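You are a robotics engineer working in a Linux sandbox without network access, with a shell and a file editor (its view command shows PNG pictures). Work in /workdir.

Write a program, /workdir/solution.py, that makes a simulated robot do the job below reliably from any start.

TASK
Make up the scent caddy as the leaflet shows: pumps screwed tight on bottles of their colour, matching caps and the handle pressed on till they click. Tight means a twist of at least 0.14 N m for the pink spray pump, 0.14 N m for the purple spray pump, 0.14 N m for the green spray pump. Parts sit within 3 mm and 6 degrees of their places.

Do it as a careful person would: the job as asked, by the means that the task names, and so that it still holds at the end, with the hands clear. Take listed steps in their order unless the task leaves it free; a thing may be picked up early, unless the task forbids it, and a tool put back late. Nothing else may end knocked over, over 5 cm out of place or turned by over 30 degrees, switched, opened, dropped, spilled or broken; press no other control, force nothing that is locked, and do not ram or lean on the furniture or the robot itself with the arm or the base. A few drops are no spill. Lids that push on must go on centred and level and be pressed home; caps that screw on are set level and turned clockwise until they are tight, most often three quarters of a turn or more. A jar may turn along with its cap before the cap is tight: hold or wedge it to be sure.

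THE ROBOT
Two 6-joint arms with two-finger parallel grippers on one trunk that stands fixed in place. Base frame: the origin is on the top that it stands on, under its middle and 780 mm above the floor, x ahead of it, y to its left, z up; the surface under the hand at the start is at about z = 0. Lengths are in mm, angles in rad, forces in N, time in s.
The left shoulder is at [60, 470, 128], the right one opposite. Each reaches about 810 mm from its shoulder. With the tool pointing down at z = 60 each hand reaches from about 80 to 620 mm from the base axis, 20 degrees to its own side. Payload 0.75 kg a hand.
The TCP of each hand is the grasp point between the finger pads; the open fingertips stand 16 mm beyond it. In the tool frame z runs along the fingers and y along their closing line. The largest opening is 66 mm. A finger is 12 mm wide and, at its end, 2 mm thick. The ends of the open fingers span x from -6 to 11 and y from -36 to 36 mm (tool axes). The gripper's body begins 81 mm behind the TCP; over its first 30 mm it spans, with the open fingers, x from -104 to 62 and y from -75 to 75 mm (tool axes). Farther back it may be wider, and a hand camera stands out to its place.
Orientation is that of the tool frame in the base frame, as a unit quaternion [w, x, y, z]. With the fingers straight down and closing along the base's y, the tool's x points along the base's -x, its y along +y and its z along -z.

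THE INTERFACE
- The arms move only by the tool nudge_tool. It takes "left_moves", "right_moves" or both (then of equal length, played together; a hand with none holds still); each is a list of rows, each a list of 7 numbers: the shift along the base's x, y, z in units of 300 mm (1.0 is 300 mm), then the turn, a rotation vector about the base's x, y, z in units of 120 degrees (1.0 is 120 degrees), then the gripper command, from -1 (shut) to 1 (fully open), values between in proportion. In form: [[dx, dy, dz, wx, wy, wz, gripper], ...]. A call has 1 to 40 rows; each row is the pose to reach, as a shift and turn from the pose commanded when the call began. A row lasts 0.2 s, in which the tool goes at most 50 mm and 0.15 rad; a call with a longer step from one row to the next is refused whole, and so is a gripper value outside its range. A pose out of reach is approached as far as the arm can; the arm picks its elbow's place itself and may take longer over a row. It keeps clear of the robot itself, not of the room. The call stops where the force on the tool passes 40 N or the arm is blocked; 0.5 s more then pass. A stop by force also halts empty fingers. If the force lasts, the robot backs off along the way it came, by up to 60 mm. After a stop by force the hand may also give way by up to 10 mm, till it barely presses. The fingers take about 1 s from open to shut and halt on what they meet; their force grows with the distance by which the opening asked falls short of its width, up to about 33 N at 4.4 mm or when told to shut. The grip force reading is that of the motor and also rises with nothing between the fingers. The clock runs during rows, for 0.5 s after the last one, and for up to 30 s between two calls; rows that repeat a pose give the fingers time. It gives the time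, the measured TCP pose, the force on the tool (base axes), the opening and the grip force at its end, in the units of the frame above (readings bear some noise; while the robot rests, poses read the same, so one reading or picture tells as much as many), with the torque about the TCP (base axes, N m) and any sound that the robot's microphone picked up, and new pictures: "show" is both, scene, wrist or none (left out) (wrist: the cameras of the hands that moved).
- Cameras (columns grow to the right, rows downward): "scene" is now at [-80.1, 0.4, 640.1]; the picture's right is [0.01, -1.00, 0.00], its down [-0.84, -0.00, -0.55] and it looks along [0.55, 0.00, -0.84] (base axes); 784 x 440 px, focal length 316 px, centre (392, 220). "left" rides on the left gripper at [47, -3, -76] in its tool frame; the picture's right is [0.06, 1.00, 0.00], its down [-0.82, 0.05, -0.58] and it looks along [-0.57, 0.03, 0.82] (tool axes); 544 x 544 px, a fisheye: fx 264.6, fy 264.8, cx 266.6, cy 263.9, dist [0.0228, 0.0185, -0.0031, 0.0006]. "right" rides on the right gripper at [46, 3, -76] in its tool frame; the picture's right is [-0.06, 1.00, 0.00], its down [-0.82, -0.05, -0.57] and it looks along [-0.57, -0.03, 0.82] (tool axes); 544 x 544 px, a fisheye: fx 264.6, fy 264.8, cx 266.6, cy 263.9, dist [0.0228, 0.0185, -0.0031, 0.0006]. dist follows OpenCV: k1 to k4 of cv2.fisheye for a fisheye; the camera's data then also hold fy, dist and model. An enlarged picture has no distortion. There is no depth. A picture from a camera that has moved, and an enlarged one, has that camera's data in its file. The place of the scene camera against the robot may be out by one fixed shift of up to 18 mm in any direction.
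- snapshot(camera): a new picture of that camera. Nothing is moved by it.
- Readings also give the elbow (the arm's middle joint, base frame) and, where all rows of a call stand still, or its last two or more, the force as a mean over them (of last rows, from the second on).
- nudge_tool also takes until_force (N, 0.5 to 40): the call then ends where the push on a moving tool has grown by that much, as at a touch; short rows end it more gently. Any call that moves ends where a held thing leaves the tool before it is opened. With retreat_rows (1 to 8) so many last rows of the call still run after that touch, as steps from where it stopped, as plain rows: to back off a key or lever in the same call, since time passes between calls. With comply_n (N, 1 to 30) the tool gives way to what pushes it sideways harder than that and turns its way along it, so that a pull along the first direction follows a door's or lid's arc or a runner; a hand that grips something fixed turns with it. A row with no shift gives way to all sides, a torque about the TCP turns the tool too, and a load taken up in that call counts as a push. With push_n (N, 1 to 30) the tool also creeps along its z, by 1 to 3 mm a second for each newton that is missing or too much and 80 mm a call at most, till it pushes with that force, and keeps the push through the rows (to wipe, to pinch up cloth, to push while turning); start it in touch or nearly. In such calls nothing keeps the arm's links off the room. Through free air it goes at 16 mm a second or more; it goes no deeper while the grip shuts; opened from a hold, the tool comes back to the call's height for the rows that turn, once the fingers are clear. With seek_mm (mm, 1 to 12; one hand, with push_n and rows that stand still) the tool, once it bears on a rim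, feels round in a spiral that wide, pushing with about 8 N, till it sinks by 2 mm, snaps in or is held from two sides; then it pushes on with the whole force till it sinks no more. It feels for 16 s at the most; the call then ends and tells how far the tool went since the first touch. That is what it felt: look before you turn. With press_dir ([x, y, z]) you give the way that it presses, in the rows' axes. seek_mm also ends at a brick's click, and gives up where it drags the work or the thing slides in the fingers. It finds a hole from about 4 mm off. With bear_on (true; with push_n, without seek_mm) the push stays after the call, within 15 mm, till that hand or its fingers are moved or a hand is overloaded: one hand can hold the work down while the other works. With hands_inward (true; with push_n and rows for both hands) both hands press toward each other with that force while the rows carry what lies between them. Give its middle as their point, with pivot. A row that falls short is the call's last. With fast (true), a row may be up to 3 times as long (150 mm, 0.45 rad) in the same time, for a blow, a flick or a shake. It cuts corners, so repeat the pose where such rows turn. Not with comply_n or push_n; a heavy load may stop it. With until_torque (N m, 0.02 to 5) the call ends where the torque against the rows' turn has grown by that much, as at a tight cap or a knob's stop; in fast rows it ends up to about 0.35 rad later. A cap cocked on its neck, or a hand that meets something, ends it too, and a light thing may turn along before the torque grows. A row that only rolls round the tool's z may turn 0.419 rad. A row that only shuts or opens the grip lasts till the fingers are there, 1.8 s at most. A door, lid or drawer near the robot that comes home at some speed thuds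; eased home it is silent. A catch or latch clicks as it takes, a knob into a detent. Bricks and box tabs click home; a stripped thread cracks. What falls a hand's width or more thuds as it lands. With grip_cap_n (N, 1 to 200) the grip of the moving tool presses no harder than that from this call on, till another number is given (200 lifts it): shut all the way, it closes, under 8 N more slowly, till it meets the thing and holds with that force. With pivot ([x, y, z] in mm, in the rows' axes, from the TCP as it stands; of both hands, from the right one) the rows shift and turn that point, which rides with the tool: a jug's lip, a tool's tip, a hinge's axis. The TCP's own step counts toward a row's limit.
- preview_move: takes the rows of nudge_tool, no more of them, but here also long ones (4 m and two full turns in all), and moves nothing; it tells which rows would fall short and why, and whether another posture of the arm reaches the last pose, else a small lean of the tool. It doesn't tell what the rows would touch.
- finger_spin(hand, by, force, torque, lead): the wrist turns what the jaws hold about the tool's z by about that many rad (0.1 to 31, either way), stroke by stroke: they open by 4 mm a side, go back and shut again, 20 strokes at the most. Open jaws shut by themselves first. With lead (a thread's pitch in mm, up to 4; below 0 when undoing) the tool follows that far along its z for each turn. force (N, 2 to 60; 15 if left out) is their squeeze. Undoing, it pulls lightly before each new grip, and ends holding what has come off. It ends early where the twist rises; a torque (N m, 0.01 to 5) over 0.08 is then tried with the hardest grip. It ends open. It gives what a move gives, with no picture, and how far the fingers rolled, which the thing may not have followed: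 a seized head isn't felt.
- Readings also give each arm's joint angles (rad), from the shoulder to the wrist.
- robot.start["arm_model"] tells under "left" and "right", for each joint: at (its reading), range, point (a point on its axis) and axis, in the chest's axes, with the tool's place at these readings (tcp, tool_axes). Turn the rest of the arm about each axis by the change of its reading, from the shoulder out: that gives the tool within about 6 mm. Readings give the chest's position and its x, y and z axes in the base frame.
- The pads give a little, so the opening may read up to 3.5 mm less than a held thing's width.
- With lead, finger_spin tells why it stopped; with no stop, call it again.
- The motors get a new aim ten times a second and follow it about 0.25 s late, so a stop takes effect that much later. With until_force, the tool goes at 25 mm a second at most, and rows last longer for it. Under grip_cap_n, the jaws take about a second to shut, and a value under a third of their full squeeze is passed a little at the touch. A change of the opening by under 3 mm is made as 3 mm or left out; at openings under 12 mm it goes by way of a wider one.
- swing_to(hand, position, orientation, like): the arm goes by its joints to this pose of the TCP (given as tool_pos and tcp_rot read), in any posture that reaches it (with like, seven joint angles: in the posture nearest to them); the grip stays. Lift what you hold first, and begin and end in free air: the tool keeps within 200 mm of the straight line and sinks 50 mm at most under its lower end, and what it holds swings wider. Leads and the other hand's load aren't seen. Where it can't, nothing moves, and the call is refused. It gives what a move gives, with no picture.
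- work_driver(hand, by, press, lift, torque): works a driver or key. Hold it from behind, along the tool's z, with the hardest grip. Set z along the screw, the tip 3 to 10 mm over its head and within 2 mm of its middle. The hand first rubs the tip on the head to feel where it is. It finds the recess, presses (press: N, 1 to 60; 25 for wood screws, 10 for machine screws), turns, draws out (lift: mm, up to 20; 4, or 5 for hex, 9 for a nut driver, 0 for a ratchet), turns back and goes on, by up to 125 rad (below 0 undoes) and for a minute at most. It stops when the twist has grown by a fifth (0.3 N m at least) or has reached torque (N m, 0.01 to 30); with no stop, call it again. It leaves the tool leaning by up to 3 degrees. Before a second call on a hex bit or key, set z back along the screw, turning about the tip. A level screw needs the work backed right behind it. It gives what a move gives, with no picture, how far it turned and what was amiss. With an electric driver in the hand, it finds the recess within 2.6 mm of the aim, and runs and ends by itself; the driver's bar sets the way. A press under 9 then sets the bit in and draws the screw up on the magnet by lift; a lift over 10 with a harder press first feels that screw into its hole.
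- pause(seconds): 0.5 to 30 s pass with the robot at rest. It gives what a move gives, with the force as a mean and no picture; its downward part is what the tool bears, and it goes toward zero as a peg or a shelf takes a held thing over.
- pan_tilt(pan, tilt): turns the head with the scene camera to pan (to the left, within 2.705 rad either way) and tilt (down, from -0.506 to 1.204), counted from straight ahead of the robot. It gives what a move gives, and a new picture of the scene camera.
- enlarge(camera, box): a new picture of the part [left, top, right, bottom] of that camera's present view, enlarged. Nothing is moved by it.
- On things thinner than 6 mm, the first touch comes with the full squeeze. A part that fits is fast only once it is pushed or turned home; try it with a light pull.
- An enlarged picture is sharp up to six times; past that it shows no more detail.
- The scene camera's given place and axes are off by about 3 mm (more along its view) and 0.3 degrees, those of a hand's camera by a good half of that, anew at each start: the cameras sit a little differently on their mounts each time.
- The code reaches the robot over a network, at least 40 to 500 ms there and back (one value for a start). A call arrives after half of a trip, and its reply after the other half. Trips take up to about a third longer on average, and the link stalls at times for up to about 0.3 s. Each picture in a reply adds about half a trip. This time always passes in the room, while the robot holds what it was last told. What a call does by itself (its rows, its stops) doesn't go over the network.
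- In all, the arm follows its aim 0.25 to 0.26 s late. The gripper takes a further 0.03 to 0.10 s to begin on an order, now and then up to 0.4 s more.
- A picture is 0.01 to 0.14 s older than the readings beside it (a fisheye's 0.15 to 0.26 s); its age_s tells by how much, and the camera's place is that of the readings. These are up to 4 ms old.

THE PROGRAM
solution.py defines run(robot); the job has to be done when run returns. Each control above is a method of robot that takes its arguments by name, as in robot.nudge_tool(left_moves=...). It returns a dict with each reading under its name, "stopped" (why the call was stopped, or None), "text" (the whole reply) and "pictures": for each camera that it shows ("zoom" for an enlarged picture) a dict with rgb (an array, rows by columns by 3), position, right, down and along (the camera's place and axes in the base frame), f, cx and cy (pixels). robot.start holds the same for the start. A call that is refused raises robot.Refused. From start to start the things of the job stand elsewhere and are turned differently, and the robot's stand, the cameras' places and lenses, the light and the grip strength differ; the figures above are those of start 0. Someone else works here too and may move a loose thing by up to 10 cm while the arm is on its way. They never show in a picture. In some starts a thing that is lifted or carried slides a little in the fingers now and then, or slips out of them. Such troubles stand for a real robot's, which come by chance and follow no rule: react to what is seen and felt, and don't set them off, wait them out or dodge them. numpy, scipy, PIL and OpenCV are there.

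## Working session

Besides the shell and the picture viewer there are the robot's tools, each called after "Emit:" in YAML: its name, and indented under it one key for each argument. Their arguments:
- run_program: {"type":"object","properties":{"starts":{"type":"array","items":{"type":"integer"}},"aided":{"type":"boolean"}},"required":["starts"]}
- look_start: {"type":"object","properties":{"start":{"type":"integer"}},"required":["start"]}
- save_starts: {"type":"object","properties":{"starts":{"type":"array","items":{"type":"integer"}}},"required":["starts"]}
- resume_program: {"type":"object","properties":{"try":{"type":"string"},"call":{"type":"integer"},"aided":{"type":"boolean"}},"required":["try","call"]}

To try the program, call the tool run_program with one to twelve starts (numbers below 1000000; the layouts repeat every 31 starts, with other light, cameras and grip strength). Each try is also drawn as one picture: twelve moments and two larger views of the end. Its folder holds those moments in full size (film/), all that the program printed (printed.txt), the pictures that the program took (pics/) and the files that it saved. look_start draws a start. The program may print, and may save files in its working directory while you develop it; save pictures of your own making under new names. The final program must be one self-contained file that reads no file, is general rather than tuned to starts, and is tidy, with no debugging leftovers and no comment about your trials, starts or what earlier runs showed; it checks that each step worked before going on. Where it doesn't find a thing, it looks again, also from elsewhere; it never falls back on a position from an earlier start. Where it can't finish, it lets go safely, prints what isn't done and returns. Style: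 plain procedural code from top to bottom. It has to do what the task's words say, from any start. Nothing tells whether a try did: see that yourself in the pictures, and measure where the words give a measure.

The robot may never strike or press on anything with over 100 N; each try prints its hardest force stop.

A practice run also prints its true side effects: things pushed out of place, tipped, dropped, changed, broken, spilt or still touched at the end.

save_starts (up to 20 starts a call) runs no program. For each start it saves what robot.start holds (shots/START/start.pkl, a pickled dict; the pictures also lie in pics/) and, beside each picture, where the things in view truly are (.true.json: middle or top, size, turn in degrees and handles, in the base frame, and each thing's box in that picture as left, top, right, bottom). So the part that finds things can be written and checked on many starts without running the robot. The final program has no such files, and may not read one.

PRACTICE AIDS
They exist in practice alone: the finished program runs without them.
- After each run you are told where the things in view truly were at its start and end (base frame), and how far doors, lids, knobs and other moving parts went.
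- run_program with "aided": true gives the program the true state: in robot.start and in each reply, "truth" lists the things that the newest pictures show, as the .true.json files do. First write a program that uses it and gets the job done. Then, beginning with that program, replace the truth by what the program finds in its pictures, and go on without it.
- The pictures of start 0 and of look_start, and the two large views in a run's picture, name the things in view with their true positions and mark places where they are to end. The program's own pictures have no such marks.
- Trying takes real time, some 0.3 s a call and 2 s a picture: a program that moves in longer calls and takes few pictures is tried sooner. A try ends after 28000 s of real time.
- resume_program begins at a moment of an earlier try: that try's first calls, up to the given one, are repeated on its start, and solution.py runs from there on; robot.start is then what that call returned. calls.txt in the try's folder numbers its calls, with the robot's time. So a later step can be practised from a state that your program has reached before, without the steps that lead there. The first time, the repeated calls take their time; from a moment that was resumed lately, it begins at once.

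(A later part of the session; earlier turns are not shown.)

```bash
cd /workdir && cat dev/parts/60_planning.py dev/parts/70_skills.py dev/parts/90_run.py
```

```text
# ---------------------------------------------------------------- choosing a grasp

def seat(name):
    """The thing on which this part belongs, and its pose in that thing's axes."""
    colour, kind = name.split()[0], kind_of(name)
    if kind == "bottle":
        return "board", pose([0, POCKETS[colour], 13])
    if kind == "handle":
        return "board", pose(39 * Z)
    return (f"{colour} bottle", pose(90 * Z)) if kind == "pump" else (f"{colour} pump", pose(18 * Z))


def grasps(name):
    """Ways to take a thing: the tool's pose in its axes, the width held, and a cost."""
    spots = {"bottle": [((0, 0, 62), yaw, 12, 33.6 if yaw % 180 else 45.8, 0 if yaw % 180 else 2)
                        for yaw in (0, 90, 180, 270)],
             "pump": [((0, 0, 12), 0, 5, 26.6, 0)],
             "cap": [((0, 0, 16), 0, 6, 23.2, 0), ((0, 0, 12), 0, 5, 23.2, 3)],
             "handle": [((0, 0, GRIP), 90, 11, 16, 0), ((0, PEG, 95), 0, 4, 10, 8), ((0, -PEG, 95), 0, 4, 10, 8)]}
    return [(pose(point, hand_axes(yaw, tilt)) @ pose([-2.5, 0, tips - 16]), width, cost)
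            for point, yaw, tips, width, cost in spots[kind_of(name)]
            for tilt in (0, 20, 33, 45, 70, 90, 135, -20, -33, -45, -70, -90, -135)]


def twins(T, kind="round"):
    """The poses in which a thing of this kind is just the same as at T."""
    return [T @ pose(rotation=turn(Z, angle)) for angle in range(0, 360, {"bottle": 360, "handle": 180}.get(kind, 15))]


def strain(arm, T, rise):
    """How awkward it is for the arm to work between T and a height above it."""
    top = raised(T, rise)
    if abs(T[2, 1]) > 0.2 or T[2, 2] > -0.55 or not (reachable(arm, T) and reachable(arm, top)):
        return np.inf
    q, slant = inverse(arm, T), ((180 - lean(T)) / 64) ** 2 + 0.5 * (T[2, 0] > 0.1) + 20 * T[2, 1] ** 2
    return (max(0, stretch(arm, top) - 520) / 45) ** 2 + q[3] ** 2 + 3 * max(0, 0.9 - q[4]) + (q[5] / 2.5) ** 2 + slant


def crowding(T, opening, fixed):
    """How close the hand comes to other things on its way down to T."""
    hands = [placed(hand_shape(round(min(opening, OPENING))), raised(T, rise)) for rise in (0, 20)]
    body = clearance([piece for hand in hands for piece in hand[:-2]], fixed, 18)
    fingers = clearance([piece for hand in hands for piece in hand[-2:]], fixed, 5)
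    return np.inf if body < 4 or fingers < 0 else ((18 - body) / 7) ** 2 + ((5 - fingers) / 4) ** 2


def easiest(arm, tools, opening, rise, fixed):
    """The cost of the best of these tool poses, and that pose."""
    best = (np.inf, None)
    for cost, tool in sorted(((strain(arm, T, rise), T) for T in tools), key=lambda option: option[0]):
        if cost >= best[0]:
            break
        cost += crowding(tool, opening, fixed)
        if cost < best[0]:
            best = (cost, tool)
    return best


def ways(job, name, T, among=None):
    """For each grasp and arm that works on the thing at T, the cost and the tool's pose."""
    fixed, alike, found = obstacles(job, name), twins(T, kind_of(name)), {}
    for index, (grasp, width, cost) in enumerate(grasps(name)):
        for side, arm in job["arms"].items():
            if among is None or (index, side) in among:
                effort, tool = easiest(arm, [twin @ grasp for twin in alike], width + SPARE, LIFT[kind_of(name)], fixed)
                if tool is not None:
                    found[index, side] = (effort + cost / 2, tool)
    return found


def shared_way(first, second):
    return min(((first[key][0] + second[key][0], key) for key in first if key in second), default=(np.inf, None))


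def resting_places(job, name, near):
    """Free poses on the board, close to this point, in which the thing can be put down."""
    board = job["poses"]["board"]
    fixed = [piece for piece in obstacles(job, name) if piece[4][2] > TOP + 2]
    spots = apply(board, [(x, y, 0) for x in (-95, -30, 110) for y in (-290, -230, -170, 170, 230, 290)])
    middle, places = np.mean([piece["centre"] for piece in shape(name)[:1]], 0), []
    for stance in stances(name)[kind_of(name) == "pump":]:
        centred = pose(-apply(stance, middle) * [1, 1, 0]) @ stance
        for yaw in range(0, 360, 360 if kind_of(name) == "cap" and lean(stance) < 1 else 30):
            tries = (pose(spot, turn(Z, yaw)) @ centred for spot in sorted(spots, key=lambda spot: np.linalg.norm(spot - near)))
            places += itertools.islice((T for T in tries if clearance(placed(shape(name), T), fixed) >= 25), 4)
    return places


def plan_carry(job, name):
    """The arm and grasp for bringing the part to its place, or first to a stop from which that works."""
    start, (base, offset) = job["poses"][name], seat(name)
    taking, setting = ways(job, name, start), ways(job, name, job["poses"][base] @ offset)
    (cost, key), stop = shared_way(taking, setting), None
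    for place in resting_places(job, name, start[:3, 3]) if cost > 14 else []:
        there = ways(job, name, place, {*taking, *setting})
        first, second = shared_way(taking, there), shared_way(there, setting)
        if first[0] + second[0] < cost:
            cost, key, stop = first[0] + second[0], first[1], place
    if key is None:
        raise RuntimeError(f"the {name} can't be taken as it lies")
    return {"arm": job["arms"][key[1]], "hold": inv(start) @ taking[key][1], "width": grasps(name)[key[0]][1],
            "stop": stop, "cost": cost}


def easiest_arm(job, name, tools, opening):
    """The arm and the one of these tool poses with which the fitted part is best worked on."""
    fixed = obstacles(job, name)
    options = [(*easiest(arm, tools, opening, 40, fixed), arm) for arm in job["arms"].values()]
    _, tool, arm = min(options, key=lambda option: option[0])
    if tool is None:
        raise RuntimeError(f"the {name} is out of reach")
    for other in job["arms"].values():
        if other is not arm:
            park(job, other)
    return arm, tool


# ---------------------------------------------------------------- taking and placing

def aim(job, arm, base, offset):
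    """The tool's pose with what it holds, or else the tool itself, at this offset from the base thing."""
    T = job["poses"][base] @ offset
    return T @ inv(arm["in_hand"]) if arm["holds"] else T


def miss(job, arm, base, offset):
    """How far the fingertips, or the lower end of what they hold, are beside and above their aim."""
    tips = [10 * Z]
    if arm["holds"]:
        tips = apply(arm["in_hand"], LEADING[kind_of(arm["holds"])])
    off = apply(tool_pose(arm), tips) - apply(aim(job, arm, base, offset), tips)
    return np.linalg.norm(off[:, :2], axis=1).max(), off[:, 2].max()


def lost_hold(arm):
    return arm["holds"] and arm["width"] < arm["held width"] - 6


def come_down(job, arm, base, offset, stages, loose=None, spot=None, exact=False):
    """Lowers the tool to its aim stage by stage, looking at each and starting it anew if it is off.

    With exact, the last height counts too. Tells whether it got there without meeting anything.
    """
    for rise, allowed in stages:
        allowance = 0
        for attempt in range(4):
            heights = [rise + allowance + 10] * (attempt > 0) + [rise + allowance]
            if not all(move_to(job, arm, raised(aim(job, arm, base, offset), height)) for height in heights):
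                return False
            if lost_hold(arm) or not look(job, arm, loose, spot):
                return False
            beside, above = miss(job, arm, base, offset)
            globals().get("log", print)(f"   miss rise {rise} beside {beside:.1f} above {above:.1f} Fz {arm['force'][2]:.1f}")
            if arm["force"][2] > 10 and above > max(rise, 0) + 3.5:
                return False
            level = not exact or rise > 0 or abs(above - rise) < 3
            if beside < allowed and level:
                break
            allowance += 0 if level else 0.7 * (rise - above)
    return True


def ease_off(job, arm):
    """Takes the command back to where the tool is, so that it presses no more."""
    glide(job, arm, relaxed(arm, 1), 6)


def take(job, name, plan):
    """Grips the thing and lifts it; tells whether it is in the hand."""
    arm, hold, poses = plan["arm"], plan["hold"], job["poses"]
    set_jaws(job, arm, plan["width"] + SPARE)
    travel(job, arm, raised(poses[name] @ hold, 70))
    if not look(job, arm, {name: LOOSE}):
        search_by_hand(job, arm, name)
        return False
    if not come_down(job, arm, name, hold, [(40, 6), (20, 3), (0, 3)], {name: LOOSE}, exact=True):
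        ease_off(job, arm)
        return False
    set_jaws(job, arm, 0, grip_cap_n=15 if kind_of(name) == "cap" else 200)
    arm.update({"holds": name, "held width": plan["width"], "in_hand": inv(tool_pose(arm)) @ poses[name]})
    stood = poses.pop(name)
    if abs(arm["width"] - plan["width"]) < 5 and rise_by(job, arm, 85 if kind_of(name) == "pump" else 40):
        if not lost_hold(arm) and look(job, arm):
            return True
    put_back(job, arm, stood)
    return False


def release(job, arm, expected):
    """Opens the fingers, backs off upward and sees where the thing has come to rest."""
    name, arm["holds"] = arm["holds"], None
    job["poses"][name] = expected
    ease_off(job, arm)
    set_jaws(job, arm, arm["held width"] + SPARE)
    rise_by(job, arm, 60)
    if not look(job, arm, {name: PLACED}, apply(expected, ANCHOR[kind_of(name)]) * [1, 1, 1]):
        del job["poses"][name]


def put_back(job, arm, stood):
    """Lowers what may still be in the fingers to where it stood, and lets go."""
    if not lost_hold(arm):
        move_to(job, arm, stood @ inv(arm["in_hand"]))
    release(job, arm, stood)


def put(job, arm, base, places, stages):
    """Sets what the hand holds into the easiest of these poses and lets go; tells whether the hand is empty."""
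    name = arm["holds"]
    for _ in range(3):
        tools = [twin @ inv(arm["in_hand"]) for T in places for twin in twins(T, kind_of(name))]
        _, tool = easiest(arm, tools, arm["held width"] + SPARE, stages[0][0], obstacles(job))
        if tool is None:
            return False
        goal = tool @ arm["in_hand"]
        offset, spot = inv(job["poses"][base]) @ goal, apply(goal, Z * (60 if kind_of(name) == "bottle" else 20))
        arrived = (travel(job, arm, raised(tool, stages[0][0] + 18)) and not lost_hold(arm) and look(job, arm, spot=spot)
                   and come_down(job, arm, base, offset, stages, spot=spot) and miss(job, arm, base, offset)[1] < 4)
        if arrived or lost_hold(arm):
            release(job, arm, goal)
            return True
        ease_off(job, arm)
        move_to(job, arm, topped(arm, tool_pose(arm), tool[2, 3] + stages[0][0] + 18))
    return False


def set_aside(job, arm):
    """Puts what the hand holds down on the board, wherever that is easiest."""
    return put(job, arm, "board", resting_places(job, arm["holds"], tool_pose(arm)[:3, 3]), STAGES["aside"])


def in_place(job, name):
    """Whether the part was last seen sitting in its place."""
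    base, offset = seat(name)
    if name not in job["poses"]:
        return False
    T = inv(job["poses"][base] @ offset) @ job["poses"][name]
    period = {"bottle": 360, "handle": 180}.get(kind_of(name), 1)
    twist = abs((heading(T) + period / 2) % period - period / 2)
    low, leeway = (-11, 9) if kind_of(name) == "pump" else (-3, 6 if kind_of(name) == "cap" else 4)
    globals().get("log", print)("   place", name, T[:3, 3], f"lean {lean(T):.1f} twist {twist:.1f}")
    return np.linalg.norm(T[:2, 3]) < 2.8 and low < T[2, 3] < 3.5 and lean(T) < leeway and twist < 5


def bring(job, name):
    """Gets the part into its place, beginning again from where it is whenever something goes wrong."""
    base, offset = seat(name)
    for _ in range(8):
        survey(job)
        if name not in job["poses"]:
            look_around(job, name)
        if not in_place(job, name):
            plan = plan_carry(job, name)
            globals().get("log", print)("PLAN", name, plan["arm"]["name"], plan["cost"], plan["stop"] is not None and plan["stop"][:3, 3])
            arm, direct = plan["arm"], plan["stop"] is None
            if take(job, name, plan):
                route = (base, [job["poses"][base] @ offset], STAGES[kind_of(name)]) if direct else ("board", [plan["stop"]], STAGES["aside"])
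                if not put(job, arm, *route) and not set_aside(job, arm):
                    raise RuntimeError(f"the {name} could not be put down")
        if in_place(job, name):
            job["fitted"].append(name)
            return
    raise RuntimeError(f"the {name} would not go into its place")


# ---------------------------------------------------------------- screwing and pressing

def roll(job, arm, angle, **options):
    """Rolls the tool clockwise, seen from above; with the fingers shut it follows the thread down."""
    count, sink = int(abs(angle) / (0.15 if angle > 0 else 0.35)) + 2, angle * PITCH / (2 * np.pi) * (arm["grip"] == -1)
    parts = np.minimum(np.arange(1, count + 3) / count, 1)
    return nudge(job, arm, [arm["sent"] @ pose(Z * sink * t, spin(Z * angle * t)) for t in parts], **options)


def rolled(arm):
    """The wrist's angle, counted clockwise."""
    return arm["q"][5] * np.sign(arm["axes"][5] @ arm["tcp"][:3, 2])


def twist(job, arm):
    """The mean torque with which the wrist turns clockwise."""
    readings = []
    for _ in range(5):
        call(job, "pause", seconds=0.5)
        readings.append(-arm["moment"] @ arm["read"][:3, 2])
    globals().get("log", print)(f"   twist {np.mean(readings):.3f} q6 {rolled(arm):.2f}")
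    return np.mean(readings)


def turn_till_tight(job, arm):
    """Turns the collar between the fingers stroke by stroke; gives the greatest twist that it took."""
    most = 0
    for _ in range(6):
        roll(job, arm, -2.75 - rolled(arm))
        roll(job, arm, 0.1)
        friction = twist(job, arm)
        set_jaws(job, arm, 0, grip_cap_n=200)
        gripped = abs(arm["width"] - 25.5) < 4
        if gripped:
            stopped = roll(job, arm, 2.6 - rolled(arm), until_torque=0.17)["stopped"]
            most = max(most, twist(job, arm) - friction)
            while (stopped or most > 0.1) and most < TIGHT and rolled(arm) < 2.8:
                roll(job, arm, 0.1)
                most = max(most, twist(job, arm) - friction)
        set_jaws(job, arm, 42)
        if most >= TIGHT or not gripped:
            break
    return most


def screw_tight(job, name):
    """Screws the pump down on its bottle, which the pocket keeps from turning."""
    poses, bottle = job["poses"], seat(name)[0]
    for _ in range(3):
        collar = pose([*poses[bottle][:2, 3], poses[name][2, 3] + 12])
        arm, tool = easiest_arm(job, name, [T @ pose(8 * Z, hand_axes(0, 0)) for T in twins(collar)], 42)
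        set_jaws(job, arm, 42)
        travel(job, arm, raised(tool, 50))
        spot, most = collar[:3, 3], 0
        if look(job, arm, spot=spot) and come_down(job, arm, bottle, inv(poses[bottle]) @ tool,
                                                   [(30, 5), (14, 2), (0, 2)], spot=spot, exact=True):
            most = turn_till_tight(job, arm)
            poses[name] = poses[bottle] @ pose(SCREWED * Z)
        ease_off(job, arm)
        rise_by(job, arm, 50)
        seen = look(job, arm, {name: [1, 1, 5, 2, 2, 1]}, spot)
        globals().get("log", print)("   screwed", most, (inv(poses[bottle]) @ poses[name])[:3, 3])
        if seen and most > 0.18 and (inv(poses[bottle]) @ poses[name])[2, 3] < SCREWED + 3 and in_place(job, name):
            return
    raise RuntimeError(f"the {name} did not get tight")


def push_down(job, arm):
    """Pushes straight down with the fingertips, harder step by step, till a click is heard."""
    clicks, start, tip = job["clicks"], inverse(arm, arm["sent"]), 16 * arm["read"][:3, 2]
    per_newton = forward(arm, arm["q"])[1].T @ np.r_[-Z, np.cross(tip, -Z)] / 1000 / STIFFNESS
    height = tool_pose(arm)[2, 3]
    for force in range(4, 48, 3):
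        reply = glide(job, arm, forward(arm, start + force * per_newton)[0], 3)
        if job["clicks"] > clicks or reply["stopped"] or np.linalg.norm(arm["force"]) > 35 or tool_pose(arm)[2, 3] < height - 12:
            break
    ease_off(job, arm)


def press_home(job, name, clicks):
    """Presses the cap or the handle on with shut fingers till there are more clicks than so many."""
    poses, height = job["poses"], GRIP + 7 if name == "handle" else CAP
    for _ in range(3):
        if job["clicks"] > clicks:
            break
        top = pose(apply(poses[name], height * Z))
        tools = [T @ pose(rotation=hand_axes(0, tilt)) @ pose([-8 if tilt else -2, 0, -16])
                 for T in twins(top) for tilt in ((20, 30) if name == "handle" else (0,))]
        arm, tool = easiest_arm(job, name, tools, 0)
        set_jaws(job, arm, 0, grip_cap_n=200)
        travel(job, arm, raised(tool, 40))
        spot = top[:3, 3]
        if look(job, arm, spot=spot) and come_down(job, arm, name, inv(poses[name]) @ tool,
                                                   [(24, 5), (12, 2), (1, 3)], spot=spot):
            push_down(job, arm)
        rise_by(job, arm, 45)
        look(job, arm, {name: PLACED}, spot)
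    if job["clicks"] == clicks or not in_place(job, name):
        raise RuntimeError(f"the {name} did not click home")


# ---------------------------------------------------------------- the job

def let_go(job):
    """Puts down whatever is held and takes the hands clear."""
    for arm in job["arms"].values():
        ease_off(job, arm)
        if arm["holds"] and not set_aside(job, arm):
            release(job, arm, tool_pose(arm) @ arm["in_hand"])
        park(job, arm)


def run(robot):
    job = {"robot": robot, "arms": {side: new_arm(robot.start, side) for side in ("left", "right")},
           "poses": {}, "fitted": [], "clicks": 0}
    undone = list(PARTS)
    try:
        survey(job)
        for arm in job["arms"].values():
            look(job, arm, reaches=(40, 30, 20, 12, 6, 3, 3))
        for name in PARTS:
            clicks = job["clicks"]
            bring(job, name)
            if kind_of(name) == "pump":
                screw_tight(job, name)
            elif kind_of(name) != "bottle":
                press_home(job, name, clicks)
            undone.remove(name)
    except (RuntimeError, robot.Refused) as trouble:
        print("Stopped:", trouble)
    let_go(job)
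    print("Not done: " + ", ".join(undone) if undone else "The caddy is made up.")
```

```bash
cd /workdir && cat dev/hooks.py dev/sm dev/lg dev/shares; ls runs; df -h . | tail -1
```

```text
# ================================================================ development hooks
import os, pickle, time, json
np.set_printoptions(suppress=True, linewidth=220, precision=1)
DEV = {"n": 0, "log": open("log.txt", "w"), "truth": {}, "lags": open("lags.pkl", "wb"), "calls": open("calls.pkl", "wb"), "job": None, "save": True, "t": 0.0}
_print = print
def log(*a):
    _print(f"[{DEV['n']:3d}]", *a, file=DEV["log"], flush=True)
def sg(g): return np.r_[g[:3], np.degrees(g[3:])]
_call = call
def call(job, control, **arguments):
    DEV["job"] = job
    reply = _call(job, control, **arguments)
    DEV["n"] += 1
    DEV["t"] = reply.get("time", DEV["t"])
    for t in reply.get("truth", []) or []:
        DEV["truth"][t["name"]] = t
    pickle.dump((control, arguments, {k: v for k, v in reply.items() if k not in ("pictures", "truth")}), DEV["calls"]); DEV["calls"].flush()
    extra = {k: v for k, v in reply.items() if k not in ("text", "pictures", "truth", "time", "chest position", "chest axes", "head pan, tilt") and not k.startswith(("left", "right")) and v is not None and not k.startswith("stop")}
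    if control not in ("snapshot", "enlarge", "pause") or reply.get("heard"):
        side = "left" if "left_moves" in arguments or arguments.get("hand") == "left" else "right"
        arm = job["arms"][side]
        opts = {k: v for k, v in arguments.items() if not k.endswith("_moves")}
        rows = arguments.get(side + "_moves")
        cmd = np.array(rows[-1][:6]) * [300, 300, 300, 120, 120, 120] if rows else ""
        log(f"t={DEV['t']:.0f}", control, side, cmd, opts or "", "->", tool_pose(arm)[:3, 3], "F", arm["force"], "w", arm["width"], extra or "")
        if "out of reach" in reply["text"] or reply.get("stopped"):
            log("      text:", " | ".join(l for l in reply["text"].split("\n") if not l.startswith(("left", "right", "chest", "head pan", "time:", "truth"))) [:600])
    return reply
_nudge = nudge
def nudge(job, arm, commands, **options):
    reply = _nudge(job, arm, commands, **options)
    pickle.dump(("lag", arm["name"], inverse(arm, arm["sent"]), arm["q"], [inverse(arm, T) for T in commands[-6:]], arm["holds"]), DEV["lags"]); DEV["lags"].flush()
    return reply
_fit = fit
def draw(pic, cam, bodies, poses, k=1, reach=4):
    im = cv2.resize(np.ascontiguousarray(np.asarray(pic['rgb'])[..., ::-1]), None, fx=k, fy=k, interpolation=cv2.INTER_CUBIC)
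    m = outline(pic, chain(cam, poses), bodies, poses, 4)
    if not len(m['kind']): return im
    off, cl = find_edges(pic, m, reach)
    for p, o, c in zip(m['pixels'], off, cl):
        col = (0, 0, 255) if c < .3 else (255, 255, 0) if abs(o) < 1 else (0, 255, 255)
        q = (p + .5) * k - .5
        cv2.circle(im, (int(q[0] * 16), int(q[1] * 16)), 12, col, -1, cv2.LINE_AA, 4)
    return im
def fit(views, bodies, poses, slack, reaches):
    result = _fit(views, bodies, poses, slack, reaches)
    DEV["last"] = (views, bodies, poses, slack, reaches, result)
    DEV.setdefault("fits", []).append(DEV["last"]); del DEV["fits"][:-2]
    return result
def report(tag=""):
    views, bodies, poses, slack, reaches, result = DEV["last"]
    log("  fit", tag, " ".join(f"{n}:{sg(gap(result['poses'][n], poses[n]))}" for n in slack),
        " ".join(f"{n}={result['share'][n]:.2f}/{result['points'][n]}" for n in bodies if n in slack and n not in ("left", "right") or n == "board" or "slip" in [l for l in bodies[n][1] if isinstance(l, str)]))
    if DEV["save"]:
        ims = [draw(p, c, bodies, result["poses"]) for p, c in views]
        h = max(i.shape[0] for i in ims)
        cv2.imwrite(f"fit_{DEV['n']:03d}.jpg", np.hstack([np.pad(i, ((0, h - i.shape[0]), (0, 0), (0, 0))) for i in ims]), [1, 88])
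        pickle.dump(([({k: v for k, v in p.items() if k not in ("even", "hsv", "maps", "rgb")} | {"png": cv2.imencode(".png", np.asarray(p["rgb"]))[1]}, c) for p, c in views],
                     {n: (round(DEV["job"]["arms"][n]["width"]) if n in ("left", "right") else n, b[1]) for n, b in bodies.items()}, poses, slack, reaches), open(f"fit_{DEV['n']:03d}.pkl", "wb"))
_look = look
NAMES = {"bottle": "scent bottle", "pump": "spray pump", "cap": "dust cap"}
def tr(name):
    c, n = (name.split() + [0])[:2]
    t = DEV["truth"].get(f"{c} {NAMES[n]}" if n else "grey carrying handle")
    if t: log("   TRUTH", name, t["centre"], "yaw", t["yaw"], "tilt", t["tilt"])
def look(job, arm, loose=None, *a, **k):
    DEV["fits"] = []
    r = _look(job, arm, loose, *a, **k)
    names = list(loose or {}) + ([arm["holds"]] if arm["holds"] else [])
    for i, DEV["last"] in enumerate(DEV["fits"]):
        DEV["save"] = i == 0 and (len(DEV["fits"]) > 1 or DEV.get("all")); report(str(i))
    if not r: log("   UNSEEN", names)
    for n in names: tr(n)
    return r
def wrap(fname):
    f = globals()[fname]
    def g(job, *a, **k):
        tag = [x if isinstance(x, str) else x["name"] for x in a if isinstance(x, str) or isinstance(x, dict) and "name" in x]
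        log(f"> {fname}", *tag); t = time.process_time()
        r = f(job, *a, **k)
        log(f"< {fname}", *tag, r if isinstance(r, (bool, np.bool_, float)) else "", f"t={DEV['t']:.0f} cpu={time.process_time() - t:.0f}")
        return r
    globals()[fname] = g
for _n in "take put set_aside put_back screw_tight press_home survey search look_around find_board".split(): wrap(_n)
_run = globals().get("run")
def run(robot):
    globals()["print"] = lambda *a: log("PRINT", *a)
    try: _run(robot)
    except Exception:
        import traceback; log("CRASH", traceback.format_exc())
    _print("\n" * 3000)
#!/usr/bin/env python3
# usage: sm RUN... : short summary of dev runs
import sys,re,glob
import numpy as np
for pat in sys.argv[1:]:
  for d in sorted(glob.glob(f'/workdir/runs/{pat}*')):
    L=open(d+'/log.txt').read().split('\n'); print('==',d.split('/')[-1])
    for i,l in enumerate(L):
        l=re.sub(r' +',' ',l)
        if re.search(r'PRINT|CRASH|Error|UNSEEN|text:|< \w+ .*False|> (put_back|set_aside|look_around)',l) and 'torque grew' not in l: print(l[:200])
        elif '> search' in l and any('> take' in x for x in L[:i]): print(l)
    print('takes',sum('> take' in l for l in L),'retries',sum(1 for a,b in zip([l for l in L if 'miss rise' in l],[l for l in L if 'miss rise' in l][1:]) if a.split('rise')[1].split()[0]==b.split('rise')[1].split()[0]),
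      'twist',[round(float(l.split('screwed')[1].split()[0]),2) for l in L if 'screwed' in l],
      'snapF',[round(float(re.search(r'F \[([^\]]*)\]',l).group(1).split()[2])) for l in L if "'heard'" in l and 'snap' in l and ' F [' in l],
      'other',[re.search("'heard': '([^']*)",l).group(1) for l in L if "'heard'" in l and 'snap' not in l])
#!/bin/bash
# usage: lg RUN from to [width]
sed -n "/$2/,/$3/p" /workdir/runs/$1/log.txt | sed "s/'name': '[a-z ]*', //; s/right=0.00\/0//; s/left=0.00\/0//; s/head:\[[^]]*\]//; s/nudge_tool //; s/  */ /g; s/'centre': //; s/'foot_top_z': //; s/\.0,/,/g; s/\.0\]/]/g" | cut -c1-${4:-260}
#!/usr/bin/env python3
import sys,re,glob,collections
import numpy as np
S=collections.defaultdict(list)
for pat in sys.argv[1:]:
  for d in sorted(glob.glob(f'/workdir/runs/{pat}*')):
    for l in open(d+'/log.txt'):
        if ' fit 0' in l:
            for m in re.finditer(r'(board|handle|\w+ (?:bottle|pump|cap))=([\d.]+)/(\d+)',l):
                S[m.group(1)+(' held' if 'slip' in l and m.group(1)!='board' else '')].append((float(m.group(2)),int(m.group(3))))
for k,v in sorted(S.items()):
    v=np.array(v); print(f'{k:20s} n={len(v):4d} share',np.percentile(v[:,0],[0,5,50]).round(2),'pts',np.percentile(v[:,1],[0,50]))
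002_start1
004_start0
005_start0
006_start0
007_start0
008_start0
009_start0
010_start12
010_start2
011_start0
012_start0
013_start0
014_start0
015_start0
016_start0
017_start0
018_start0
019_start21
019_start3
019_start9
020_start21
020_start3
021_start3
/dev/vda        252G  2.5G   79G   3% /
```

```bash
cd /workdir && dev/lg 021_start3 "> screw_tight green" "< screw_tight green" 190 | grep -v "fit 0\|TRUTH" | head -120
```

```text
[492] > screw_tight green pump
[493] t=660 right [0. 0. 0. 0. 0. 0.] -> [327.5 -86.4 188.1] F [ 0.5 0.4 -3.5] w 42.3 
[494] t=662 right [ -0.2 3.7 -34.3 -20.6 10.3 -2.2] -> [330.7 -82.4 171. ] F [1.4 0.7 3.7] w 42.3 
[497] t=664 right [ 0.6 -3.3 -12.1 1.1 0.1 0.1] -> [328.8 -82.9 151.2] F [5.3 7.1 2.3] w 42.3 
[499] miss rise 30 beside 1.8 above 29.0 Fz 2.3
[500] t=666 right [ 2. -1.5 -17.9 -0.3 -0.1 -0.6] -> [329.5 -85.1 133.8] F [3.5 6.7 1.5] w 42.3 
[502] miss rise 14 beside 0.5 above 11.4 Fz 1.5
[503] t=669 right [ 0.9 0.3 -22. -1.2 0.7 -0.2] -> [330.8 -84.5 119.7] F [1.5 1. 3.6] w 42.3 
[505] miss rise 0 beside 1.0 above -2.9 Fz 3.6
[506] t=672 right [ 0. 0. 0. -0. -0.8 150.2] -> [332.5 -85.5 116.7] F [0.4 2.7 2.3] w 42.3 
[507] t=674 right [ 0. 0. 0. 0. 0. -5.7] -> [332.1 -85.6 116.1] F [2.3 3.5 1.9] w 42.3 
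[512] twist 0.096 q6 -2.65
[513] t=681 right [ 0. 0. 0. -0. 0. -0.] {'grip_cap_n': 200} -> [331.7 -86.1 116.1] F [-0.4 -0.5 0.3] w 24.6 
[514] t=682 right [ 0. 0. 0. -0. 0. -0.] {'grip_cap_n': 200} -> [331.7 -86.1 116.1] F [-0.1 -0.1 1.4] w 24.6 
[515] t=691 right [ 0. 0. -2.5 -0. -0.3 59.7] {'until_torque': 0.17} -> [330.5 -82.7 114. ] F [3.4 3.4 2.1] w 24.1 
[520] twist 0.072 q6 2.59
[521] t=698 right [ 0. 0. 0. 0. -0. 0.] -> [330.8 -83. 113.9] F [-0.1 -0.6 0.1] w 42.0 
[522] t=702 right [ 0. 0. 0. 0. 0.3 -53.8] -> [331.4 -86. 112. ] F [1.3 2.8 0.9] w 42.0 
[523] t=704 right [ 0. 0. 0. 0. 0. -5.7] -> [331.5 -85.7 112. ] F [2.8 4.5 1.1] w 42.0 
[528] twist 0.079 q6 -2.64
[529] t=711 right [ 0. 0. 0. 0. -0. 0.] {'grip_cap_n': 200} -> [331.3 -85.5 112. ] F [1.5 0.9 1.4] w 24.4 
[530] t=712 right [ 0. 0. 0. 0. -0. 0.] {'grip_cap_n': 200} -> [331.3 -85.5 112. ] F [1.6 2. 0.8] w 24.4 
[531] t=724 right [ 0. 0. -2.5 -0. -0.3 59.5] {'until_torque': 0.17} -> [329.2 -83.3 110.8] F [-0.2 0.4 -0.2] w 24.1 
[531] text: stopped in row 32 (right hand): the torque grew by the amount asked; the commanded pose is now the measured one
[536] twist -0.076 q6 1.87
[537] t=731 right [-0. -0. -0. -0.1 -0. -5.7] -> [327.6 -82.5 111. ] F [ 0.2 -0.3 0.4] w 24.1 
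[542] twist 0.228 q6 1.96
[543] t=738 right [-0. -0. -0. -0.1 -0. -5.7] -> [327.6 -82.3 111. ] F [ 0.8 1.6 -0.5] w 24.1 
[548] twist 0.306 q6 2.06
[549] t=744 right [-0. -0. -0. -0.1 -0. -5.7] -> [327.5 -82. 111. ] F [3.2 2.8 0.3] w 24.1 
[554] twist 0.277 q6 2.16
[555] t=751 right [-0. -0. -0. -0.1 -0. -5.7] -> [327.5 -81.6 111. ] F [ 0.2 0.8 -0.4] w 24.1 
[560] twist 0.161 q6 2.27
[561] t=758 right [-0. -0. -0. -0.1 -0. -5.7] -> [327.6 -81.7 111. ] F [ 0.8 -0.3 1.3] w 24.1 
[566] twist 0.445 q6 2.36
[567] t=765 right [0. 0. 0. 0. 0. 0.] -> [327. -82.2 111. ] F [-0.8 -1.3 0. ] w 42.0 
[568] t=767 right [ 0.2 1.3 2.3 0.2 -0.4 0.3] -> [328.1 -82.5 111.8] F [-1. -1.5 -0.5] w 42.0 
[569] t=770 right [-0.9 1. 71.5 2. -1.4 0.6] -> [329. -80.2 174.1] F [-0.1 0.2 -5.2] w 42.0 
[571] screwed 0.3663301495776647 [ 0.1 0.5 85.8]
[572] t=772 right [ 0. 0. 0. 0. -0. -0.] -> [329.5 -79. 174.3] F [ 0.6 -0.5 -4.7] w 42.0 
[573] t=778 right [ 0.4 -6.2 8.3 -2.6 -5.8 142.4] -> [328.8 -82.6 194.6] F [3. 5.7 2.6] w 42.0 
[574] t=779 right [ 0.4 0.4 -10.5 -0.1 0.1 -0. ] -> [329.1 -82.6 184.2] F [1.4 4.8 2.6] w 42.0 
[577] t=782 right [ -0.8 -1.2 -48.7 -2.6 0.3 -0.1] -> [330.2 -85.2 139.7] F [ 0.6 -0.8 2.9] w 42.0 
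[579] miss rise 30 beside 0.9 above 21.5 Fz 2.9
[580] t=784 right [-0.5 0.4 -0.3 1.5 -1.5 -0.4] -> [330.8 -85.7 127.6] F [7.4 7.5 0.5] w 42.0 
[582] miss rise 14 beside 1.6 above 9.4 Fz 0.5
[583] t=786 right [-1.2 1. -9.1 0.5 -0.4 0. ] -> [328.8 -84.5 119.3] F [7.5 8.4 1.5] w 42.0 
[585] miss rise 0 beside 0.5 above 1.3 Fz 1.5
[586] t=790 right [ 0. 0. 0. -6.3 -5.3 150.1] -> [329.3 -84.9 119.9] F [5.5 7.9 0. ] w 42.0 
[587] t=791 right [ 0. 0. 0. 0.2 0.2 -5.7] -> [329.1 -86.2 120.4] F [ 2. 2.6 -1.3] w 42.0 
[592] twist 0.077 q6 -2.63
[593] t=798 right [ 0. 0. 0. -0. 0. 0.] {'grip_cap_n': 200} -> [328.3 -84.7 120. ] F [5.4 8.3 0.6] w 25.8 
[594] t=800 right [ 0. 0. 0. -0. 0. 0.] {'grip_cap_n': 200} -> [328.3 -84.6 120. ] F [6.1 8. 0.7] w 25.8 
[595] t=808 right [ 0.1 0.1 -2.5 -2.5 -2.1 60.5] {'until_torque': 0.17} -> [327.9 -85. 117.6] F [ 3.2 3. -0.2] w 25.5 
[600] twist 0.050 q6 2.59
[601] t=815 right [ 0. 0. 0. -0. 0. -0.] -> [327.3 -85.7 117.7] F [ 0.7 -1.3 -1.8] w 42.6 
[602] t=819 right [ 0. 0. 0. 2.3 1.9 -53.7] -> [329.8 -84.3 120.4] F [4.7 5.5 1.9] w 42.6 
[603] t=821 right [ 0. 0. 0. 0.2 0.2 -5.7] -> [328.9 -84.3 118.7] F [6.2 7.9 0.6] w 42.6 
[608] twist 0.090 q6 -2.65
[609] t=828 right [ 0. 0. 0. -0. 0. 0.] {'grip_cap_n': 200} -> [328.7 -85.2 118.7] F [4.9 6.7 0.3] w 25.5 
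[610] t=829 right [ 0. 0. 0. -0. 0. 0.] {'grip_cap_n': 200} -> [328.7 -85.2 118.7] F [5.3 6.9 0.8] w 25.5 
[611] t=835 right [ 0.1 0.1 -2.5 -2.5 -2.1 59.2] {'until_torque': 0.17} -> [328.8 -84.1 117.7] F [-2.1 -4.4 -2.2] w 25.5 
[611] text: stopped in row 26 (right hand): the torque grew by the amount asked; the commanded pose is now the measured one
[616] twist -0.067 q6 0.92
[617] t=842 right [ 0. 0. -0. 0.1 0.2 -5.7] -> [328.7 -84.1 117.7] F [-1.1 -3.4 -1.2] w 25.8 
[622] twist 0.445 q6 0.99
[623] t=849 right [0. 0. 0. 0. 0. 0.] -> [329. -84.4 117.7] F [-0.5 -1.4 -0.5] w 41.8 
[624] t=852 right [ 0.5 0.8 1.5 0.2 -0.2 1.2] -> [328.3 -84.4 118. ] F [-5. -5.1 -2.9] w 41.8 
[625] t=854 right [-1.4 0.4 70.8 1.9 -1.3 0.3] -> [329.9 -82.2 180.4] F [-1.1 -1.7 -4.2] w 41.8 
[627] screwed 0.35484409090624935 [ 0.3 0.4 81.5]
[627] place green pump [ 0.3 0.4 -8.5] lean 1.9 twist 0.0
[627] < screw_tight green pump t=854 cpu=6
```

```bash
cd /workdir && for c in pink purple; do dev/lg 021_start3 "> screw_tight $c" "< screw_tight $c" 150 | grep -v "fit 0\|TRUTH\|grip_cap" | tail -24; done; grep -n "place " runs/021_start3/log.txt | tail -32 | cut -c1-110 | awk 'NR%2==0'; ls runs/021_start3 | head -20
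```

```text
[216] twist 0.072 q6 -2.65
[219] t=290 left [ 0. 0. -2.5 -0.2 -0.5 59.3] {'until_torque': 0.17} -> [330. 39.1 115.3] F [-0.4 -0.4 1.1] w 25.8 
[224] twist 0.104 q6 2.60
[225] t=297 left [ 0. 0. 0. -0. 0. 0.] -> [330.7 39.3 115.2] F [ 1.7 -2.8 1.3] w 41.8 
[226] t=302 left [ 0. 0. 0. 0.2 0.5 -53.6] -> [330.6 38.7 115.1] F [ 1.2 -3.3 1.6] w 41.8 
[227] t=303 left [ 0. 0. 0. 0. 0. -5.7] -> [330.5 38.7 115.1] F [ 0.5 -2.8 0.1] w 41.8 
[232] twist 0.073 q6 -2.65
[235] t=320 left [ 0. 0. -2.5 -0.2 -0.5 59.3] {'until_torque': 0.17} -> [330. 39.2 114.3] F [-1.3 1.6 0.8] w 24.4 
[240] twist 0.087 q6 2.60
[241] t=327 left [0. 0. 0. 0. 0. 0.] -> [331.5 38.5 113.7] F [ 2.9 -5.1 1.7] w 42.3 
[242] t=331 left [ 0. 0. 0. 0.2 0.5 -53.5] -> [329.8 39.5 113. ] F [-1.2 2.9 -0.1] w 42.3 
[243] t=332 left [ 0. 0. 0. 0. 0. -5.7] -> [329.6 39.1 113. ] F [-1.8 0.3 -0.2] w 42.3 
[248] twist 0.068 q6 -2.64
[251] t=347 left [ 0. 0. -2.5 -0.2 -0.5 59.7] {'until_torque': 0.17} -> [330. 39.6 112.2] F [ 4.5 -6.3 1.4] w 25.2 
[251] text: stopped in row 23 (left hand): the torque grew by the amount asked; the commanded pose is now the measured one
[256] twist -0.064 q6 0.53
[257] t=354 left [-0. 0. -0. -0.1 0.2 -5.7] -> [329.6 40.5 112.2] F [-2.7 3.4 -1.1] w 25.2 
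[262] twist 0.484 q6 0.61
[263] t=360 left [0. 0. 0. 0. 0. 0.] -> [330. 39.9 112.1] F [ 1.3 -2.8 1.2] w 42.3 
[264] t=363 left [ 0.6 -0.7 2.1 -0.3 -0.2 0.3] -> [329.5 40.8 112.2] F [-4.6 8. -3.3] w 42.3 
[265] t=365 left [-0.1 0.2 63. -1. -0.7 0.4] -> [330.9 39.7 172. ] F [-3.4 4.9 -4.2] w 42.3 
[267] screwed 0.4167916435202841 [ 0.4 -0.4 81.9]
[267] place pink pump [ 0.4 -0.4 -8.1] lean 0.8 twist 0.0
[267] < screw_tight pink pump t=365 cpu=3
[365] twist 0.080 q6 -2.66
[368] t=498 right [ 0. 0.1 -2.5 -1. -1.7 59. ] {'until_torque': 0.17} -> [329.9 -22.4 118.1] F [3.4 6.6 1.4] w 24.4 
[373] twist 0.087 q6 2.60
[374] t=506 right [ 0. 0. 0. -0. 0. -0.] -> [330.7 -21.6 118. ] F [4. 7.3 1.8] w 41.5 
[375] t=510 right [ 0. 0. 0. 0.9 1.5 -53.3] -> [331.5 -24.6 118.5] F [0.6 2. 0.8] w 41.5 
[376] t=512 right [ 0. 0. 0. 0.1 0.2 -5.7] -> [331.5 -24.6 118.5] F [-3.1 -4.2 -1.1] w 41.5 
[381] twist 0.080 q6 -2.65
[384] t=529 right [ 0. 0.1 -2.5 -1. -1.7 59.1] {'until_torque': 0.17} -> [329.6 -23.3 117. ] F [0.3 1.8 0.2] w 24.6 
[389] twist 0.102 q6 2.60
[390] t=536 right [ 0. 0. 0. -0. 0. -0.] -> [329.8 -23. 117. ] F [1.1 1.4 0. ] w 41.5 
[391] t=540 right [ 0. 0. 0. 0.9 1.5 -53.5] -> [332.4 -23.4 116.6] F [4. 8. 1.9] w 41.5 
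[392] t=541 right [ 0. 0. 0. 0.1 0.2 -5.7] -> [331.9 -24.2 116.4] F [1.2 3.6 0.7] w 41.5 
[397] twist 0.062 q6 -2.65
[400] t=556 right [ 0. 0.1 -2.5 -1. -1.7 59.6] {'until_torque': 0.17} -> [328.9 -21.6 114.9] F [4.1 6.5 1.8] w 24.9 
[400] text: stopped in row 26 (right hand): the torque grew by the amount asked; the commanded pose is now the measured one
[405] twist -0.059 q6 0.91
[406] t=563 right [ 0. 0. -0. 0. 0.1 -5.7] -> [329.2 -21.9 114.6] F [4.8 7.1 2.5] w 24.4 
[411] twist 0.367 q6 0.99
[412] t=570 right [0. 0. 0. 0. 0. 0.] -> [329.7 -20.9 114.6] F [4.8 7.1 1.7] w 42.6 
[413] t=573 right [ 0.7 1.4 2.5 0.4 -0.2 0.7] -> [329.3 -21.1 116.4] F [-3.1 -5.4 -2.9] w 42.6 
[414] t=575 right [-0.7 1.2 54.4 0.2 -0.2 0.4] -> [330.2 -19.8 174.1] F [ -7.6 -12.7 -4.4] w 42.6 
[416] screwed 0.3048301684761385 [ 0.8 1.2 81.5]
[416] place purple pump [ 0.8 1.2 -8.5] lean 1.4 twist 0.0
[416] < screw_tight purple pump t=575 cpu=3
114:[ 58]    place green bottle [ 1.1 -0.9 -0.5] lean 0.3 twist 1.1
174:[ 96]    place purple bottle [ 1.  -0.7 -0.4] lean 0.4 twist 0.1
229:[131]    place pink bottle [ 0.8 -0.6 -0.5] lean 0.4 twist 0.8
296:[175]    place pink pump [0.6 0.7 0.6] lean 2.2 twist 0.2
360:[269]    place purple pump [  49.  -244.6  -17.1] lean 0.4 twist 0.2
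502:[416]    place purple pump [ 0.8  1.2 -8.5] lean 1.4 twist 0.0
613:[492]    place green pump [-0.1  0.1  0.1] lean 1.7 twist 0.1
701:[629]    place pink cap [ -29.  -441.9 -106.1] lean 90.7 twist 0.1
752:[661]    place pink cap [ -88.4 -294.5  -94. ] lean 88.8 twist 0.4
833:[722]    place pink cap [ 0.1  0.  -0.1] lean 2.1 twist 0.4
893:[760]    place purple cap [-0.1 -1.2  1.8] lean 1.4 twist 0.0
921:[784]    place green cap [ -51.2 -119.7 -101.7] lean 2.2 twist 0.2
999:[842]    place green cap [-0.4  0.   1. ] lean 2.5 twist 0.3
1070:[886]    place handle [ 1.  -0.2 -0.2] lean 0.1 twist 0.0
calls.pkl
calls.txt
film
film.png
lags.pkl
log.txt
pics
printed.txt
solution.py
```

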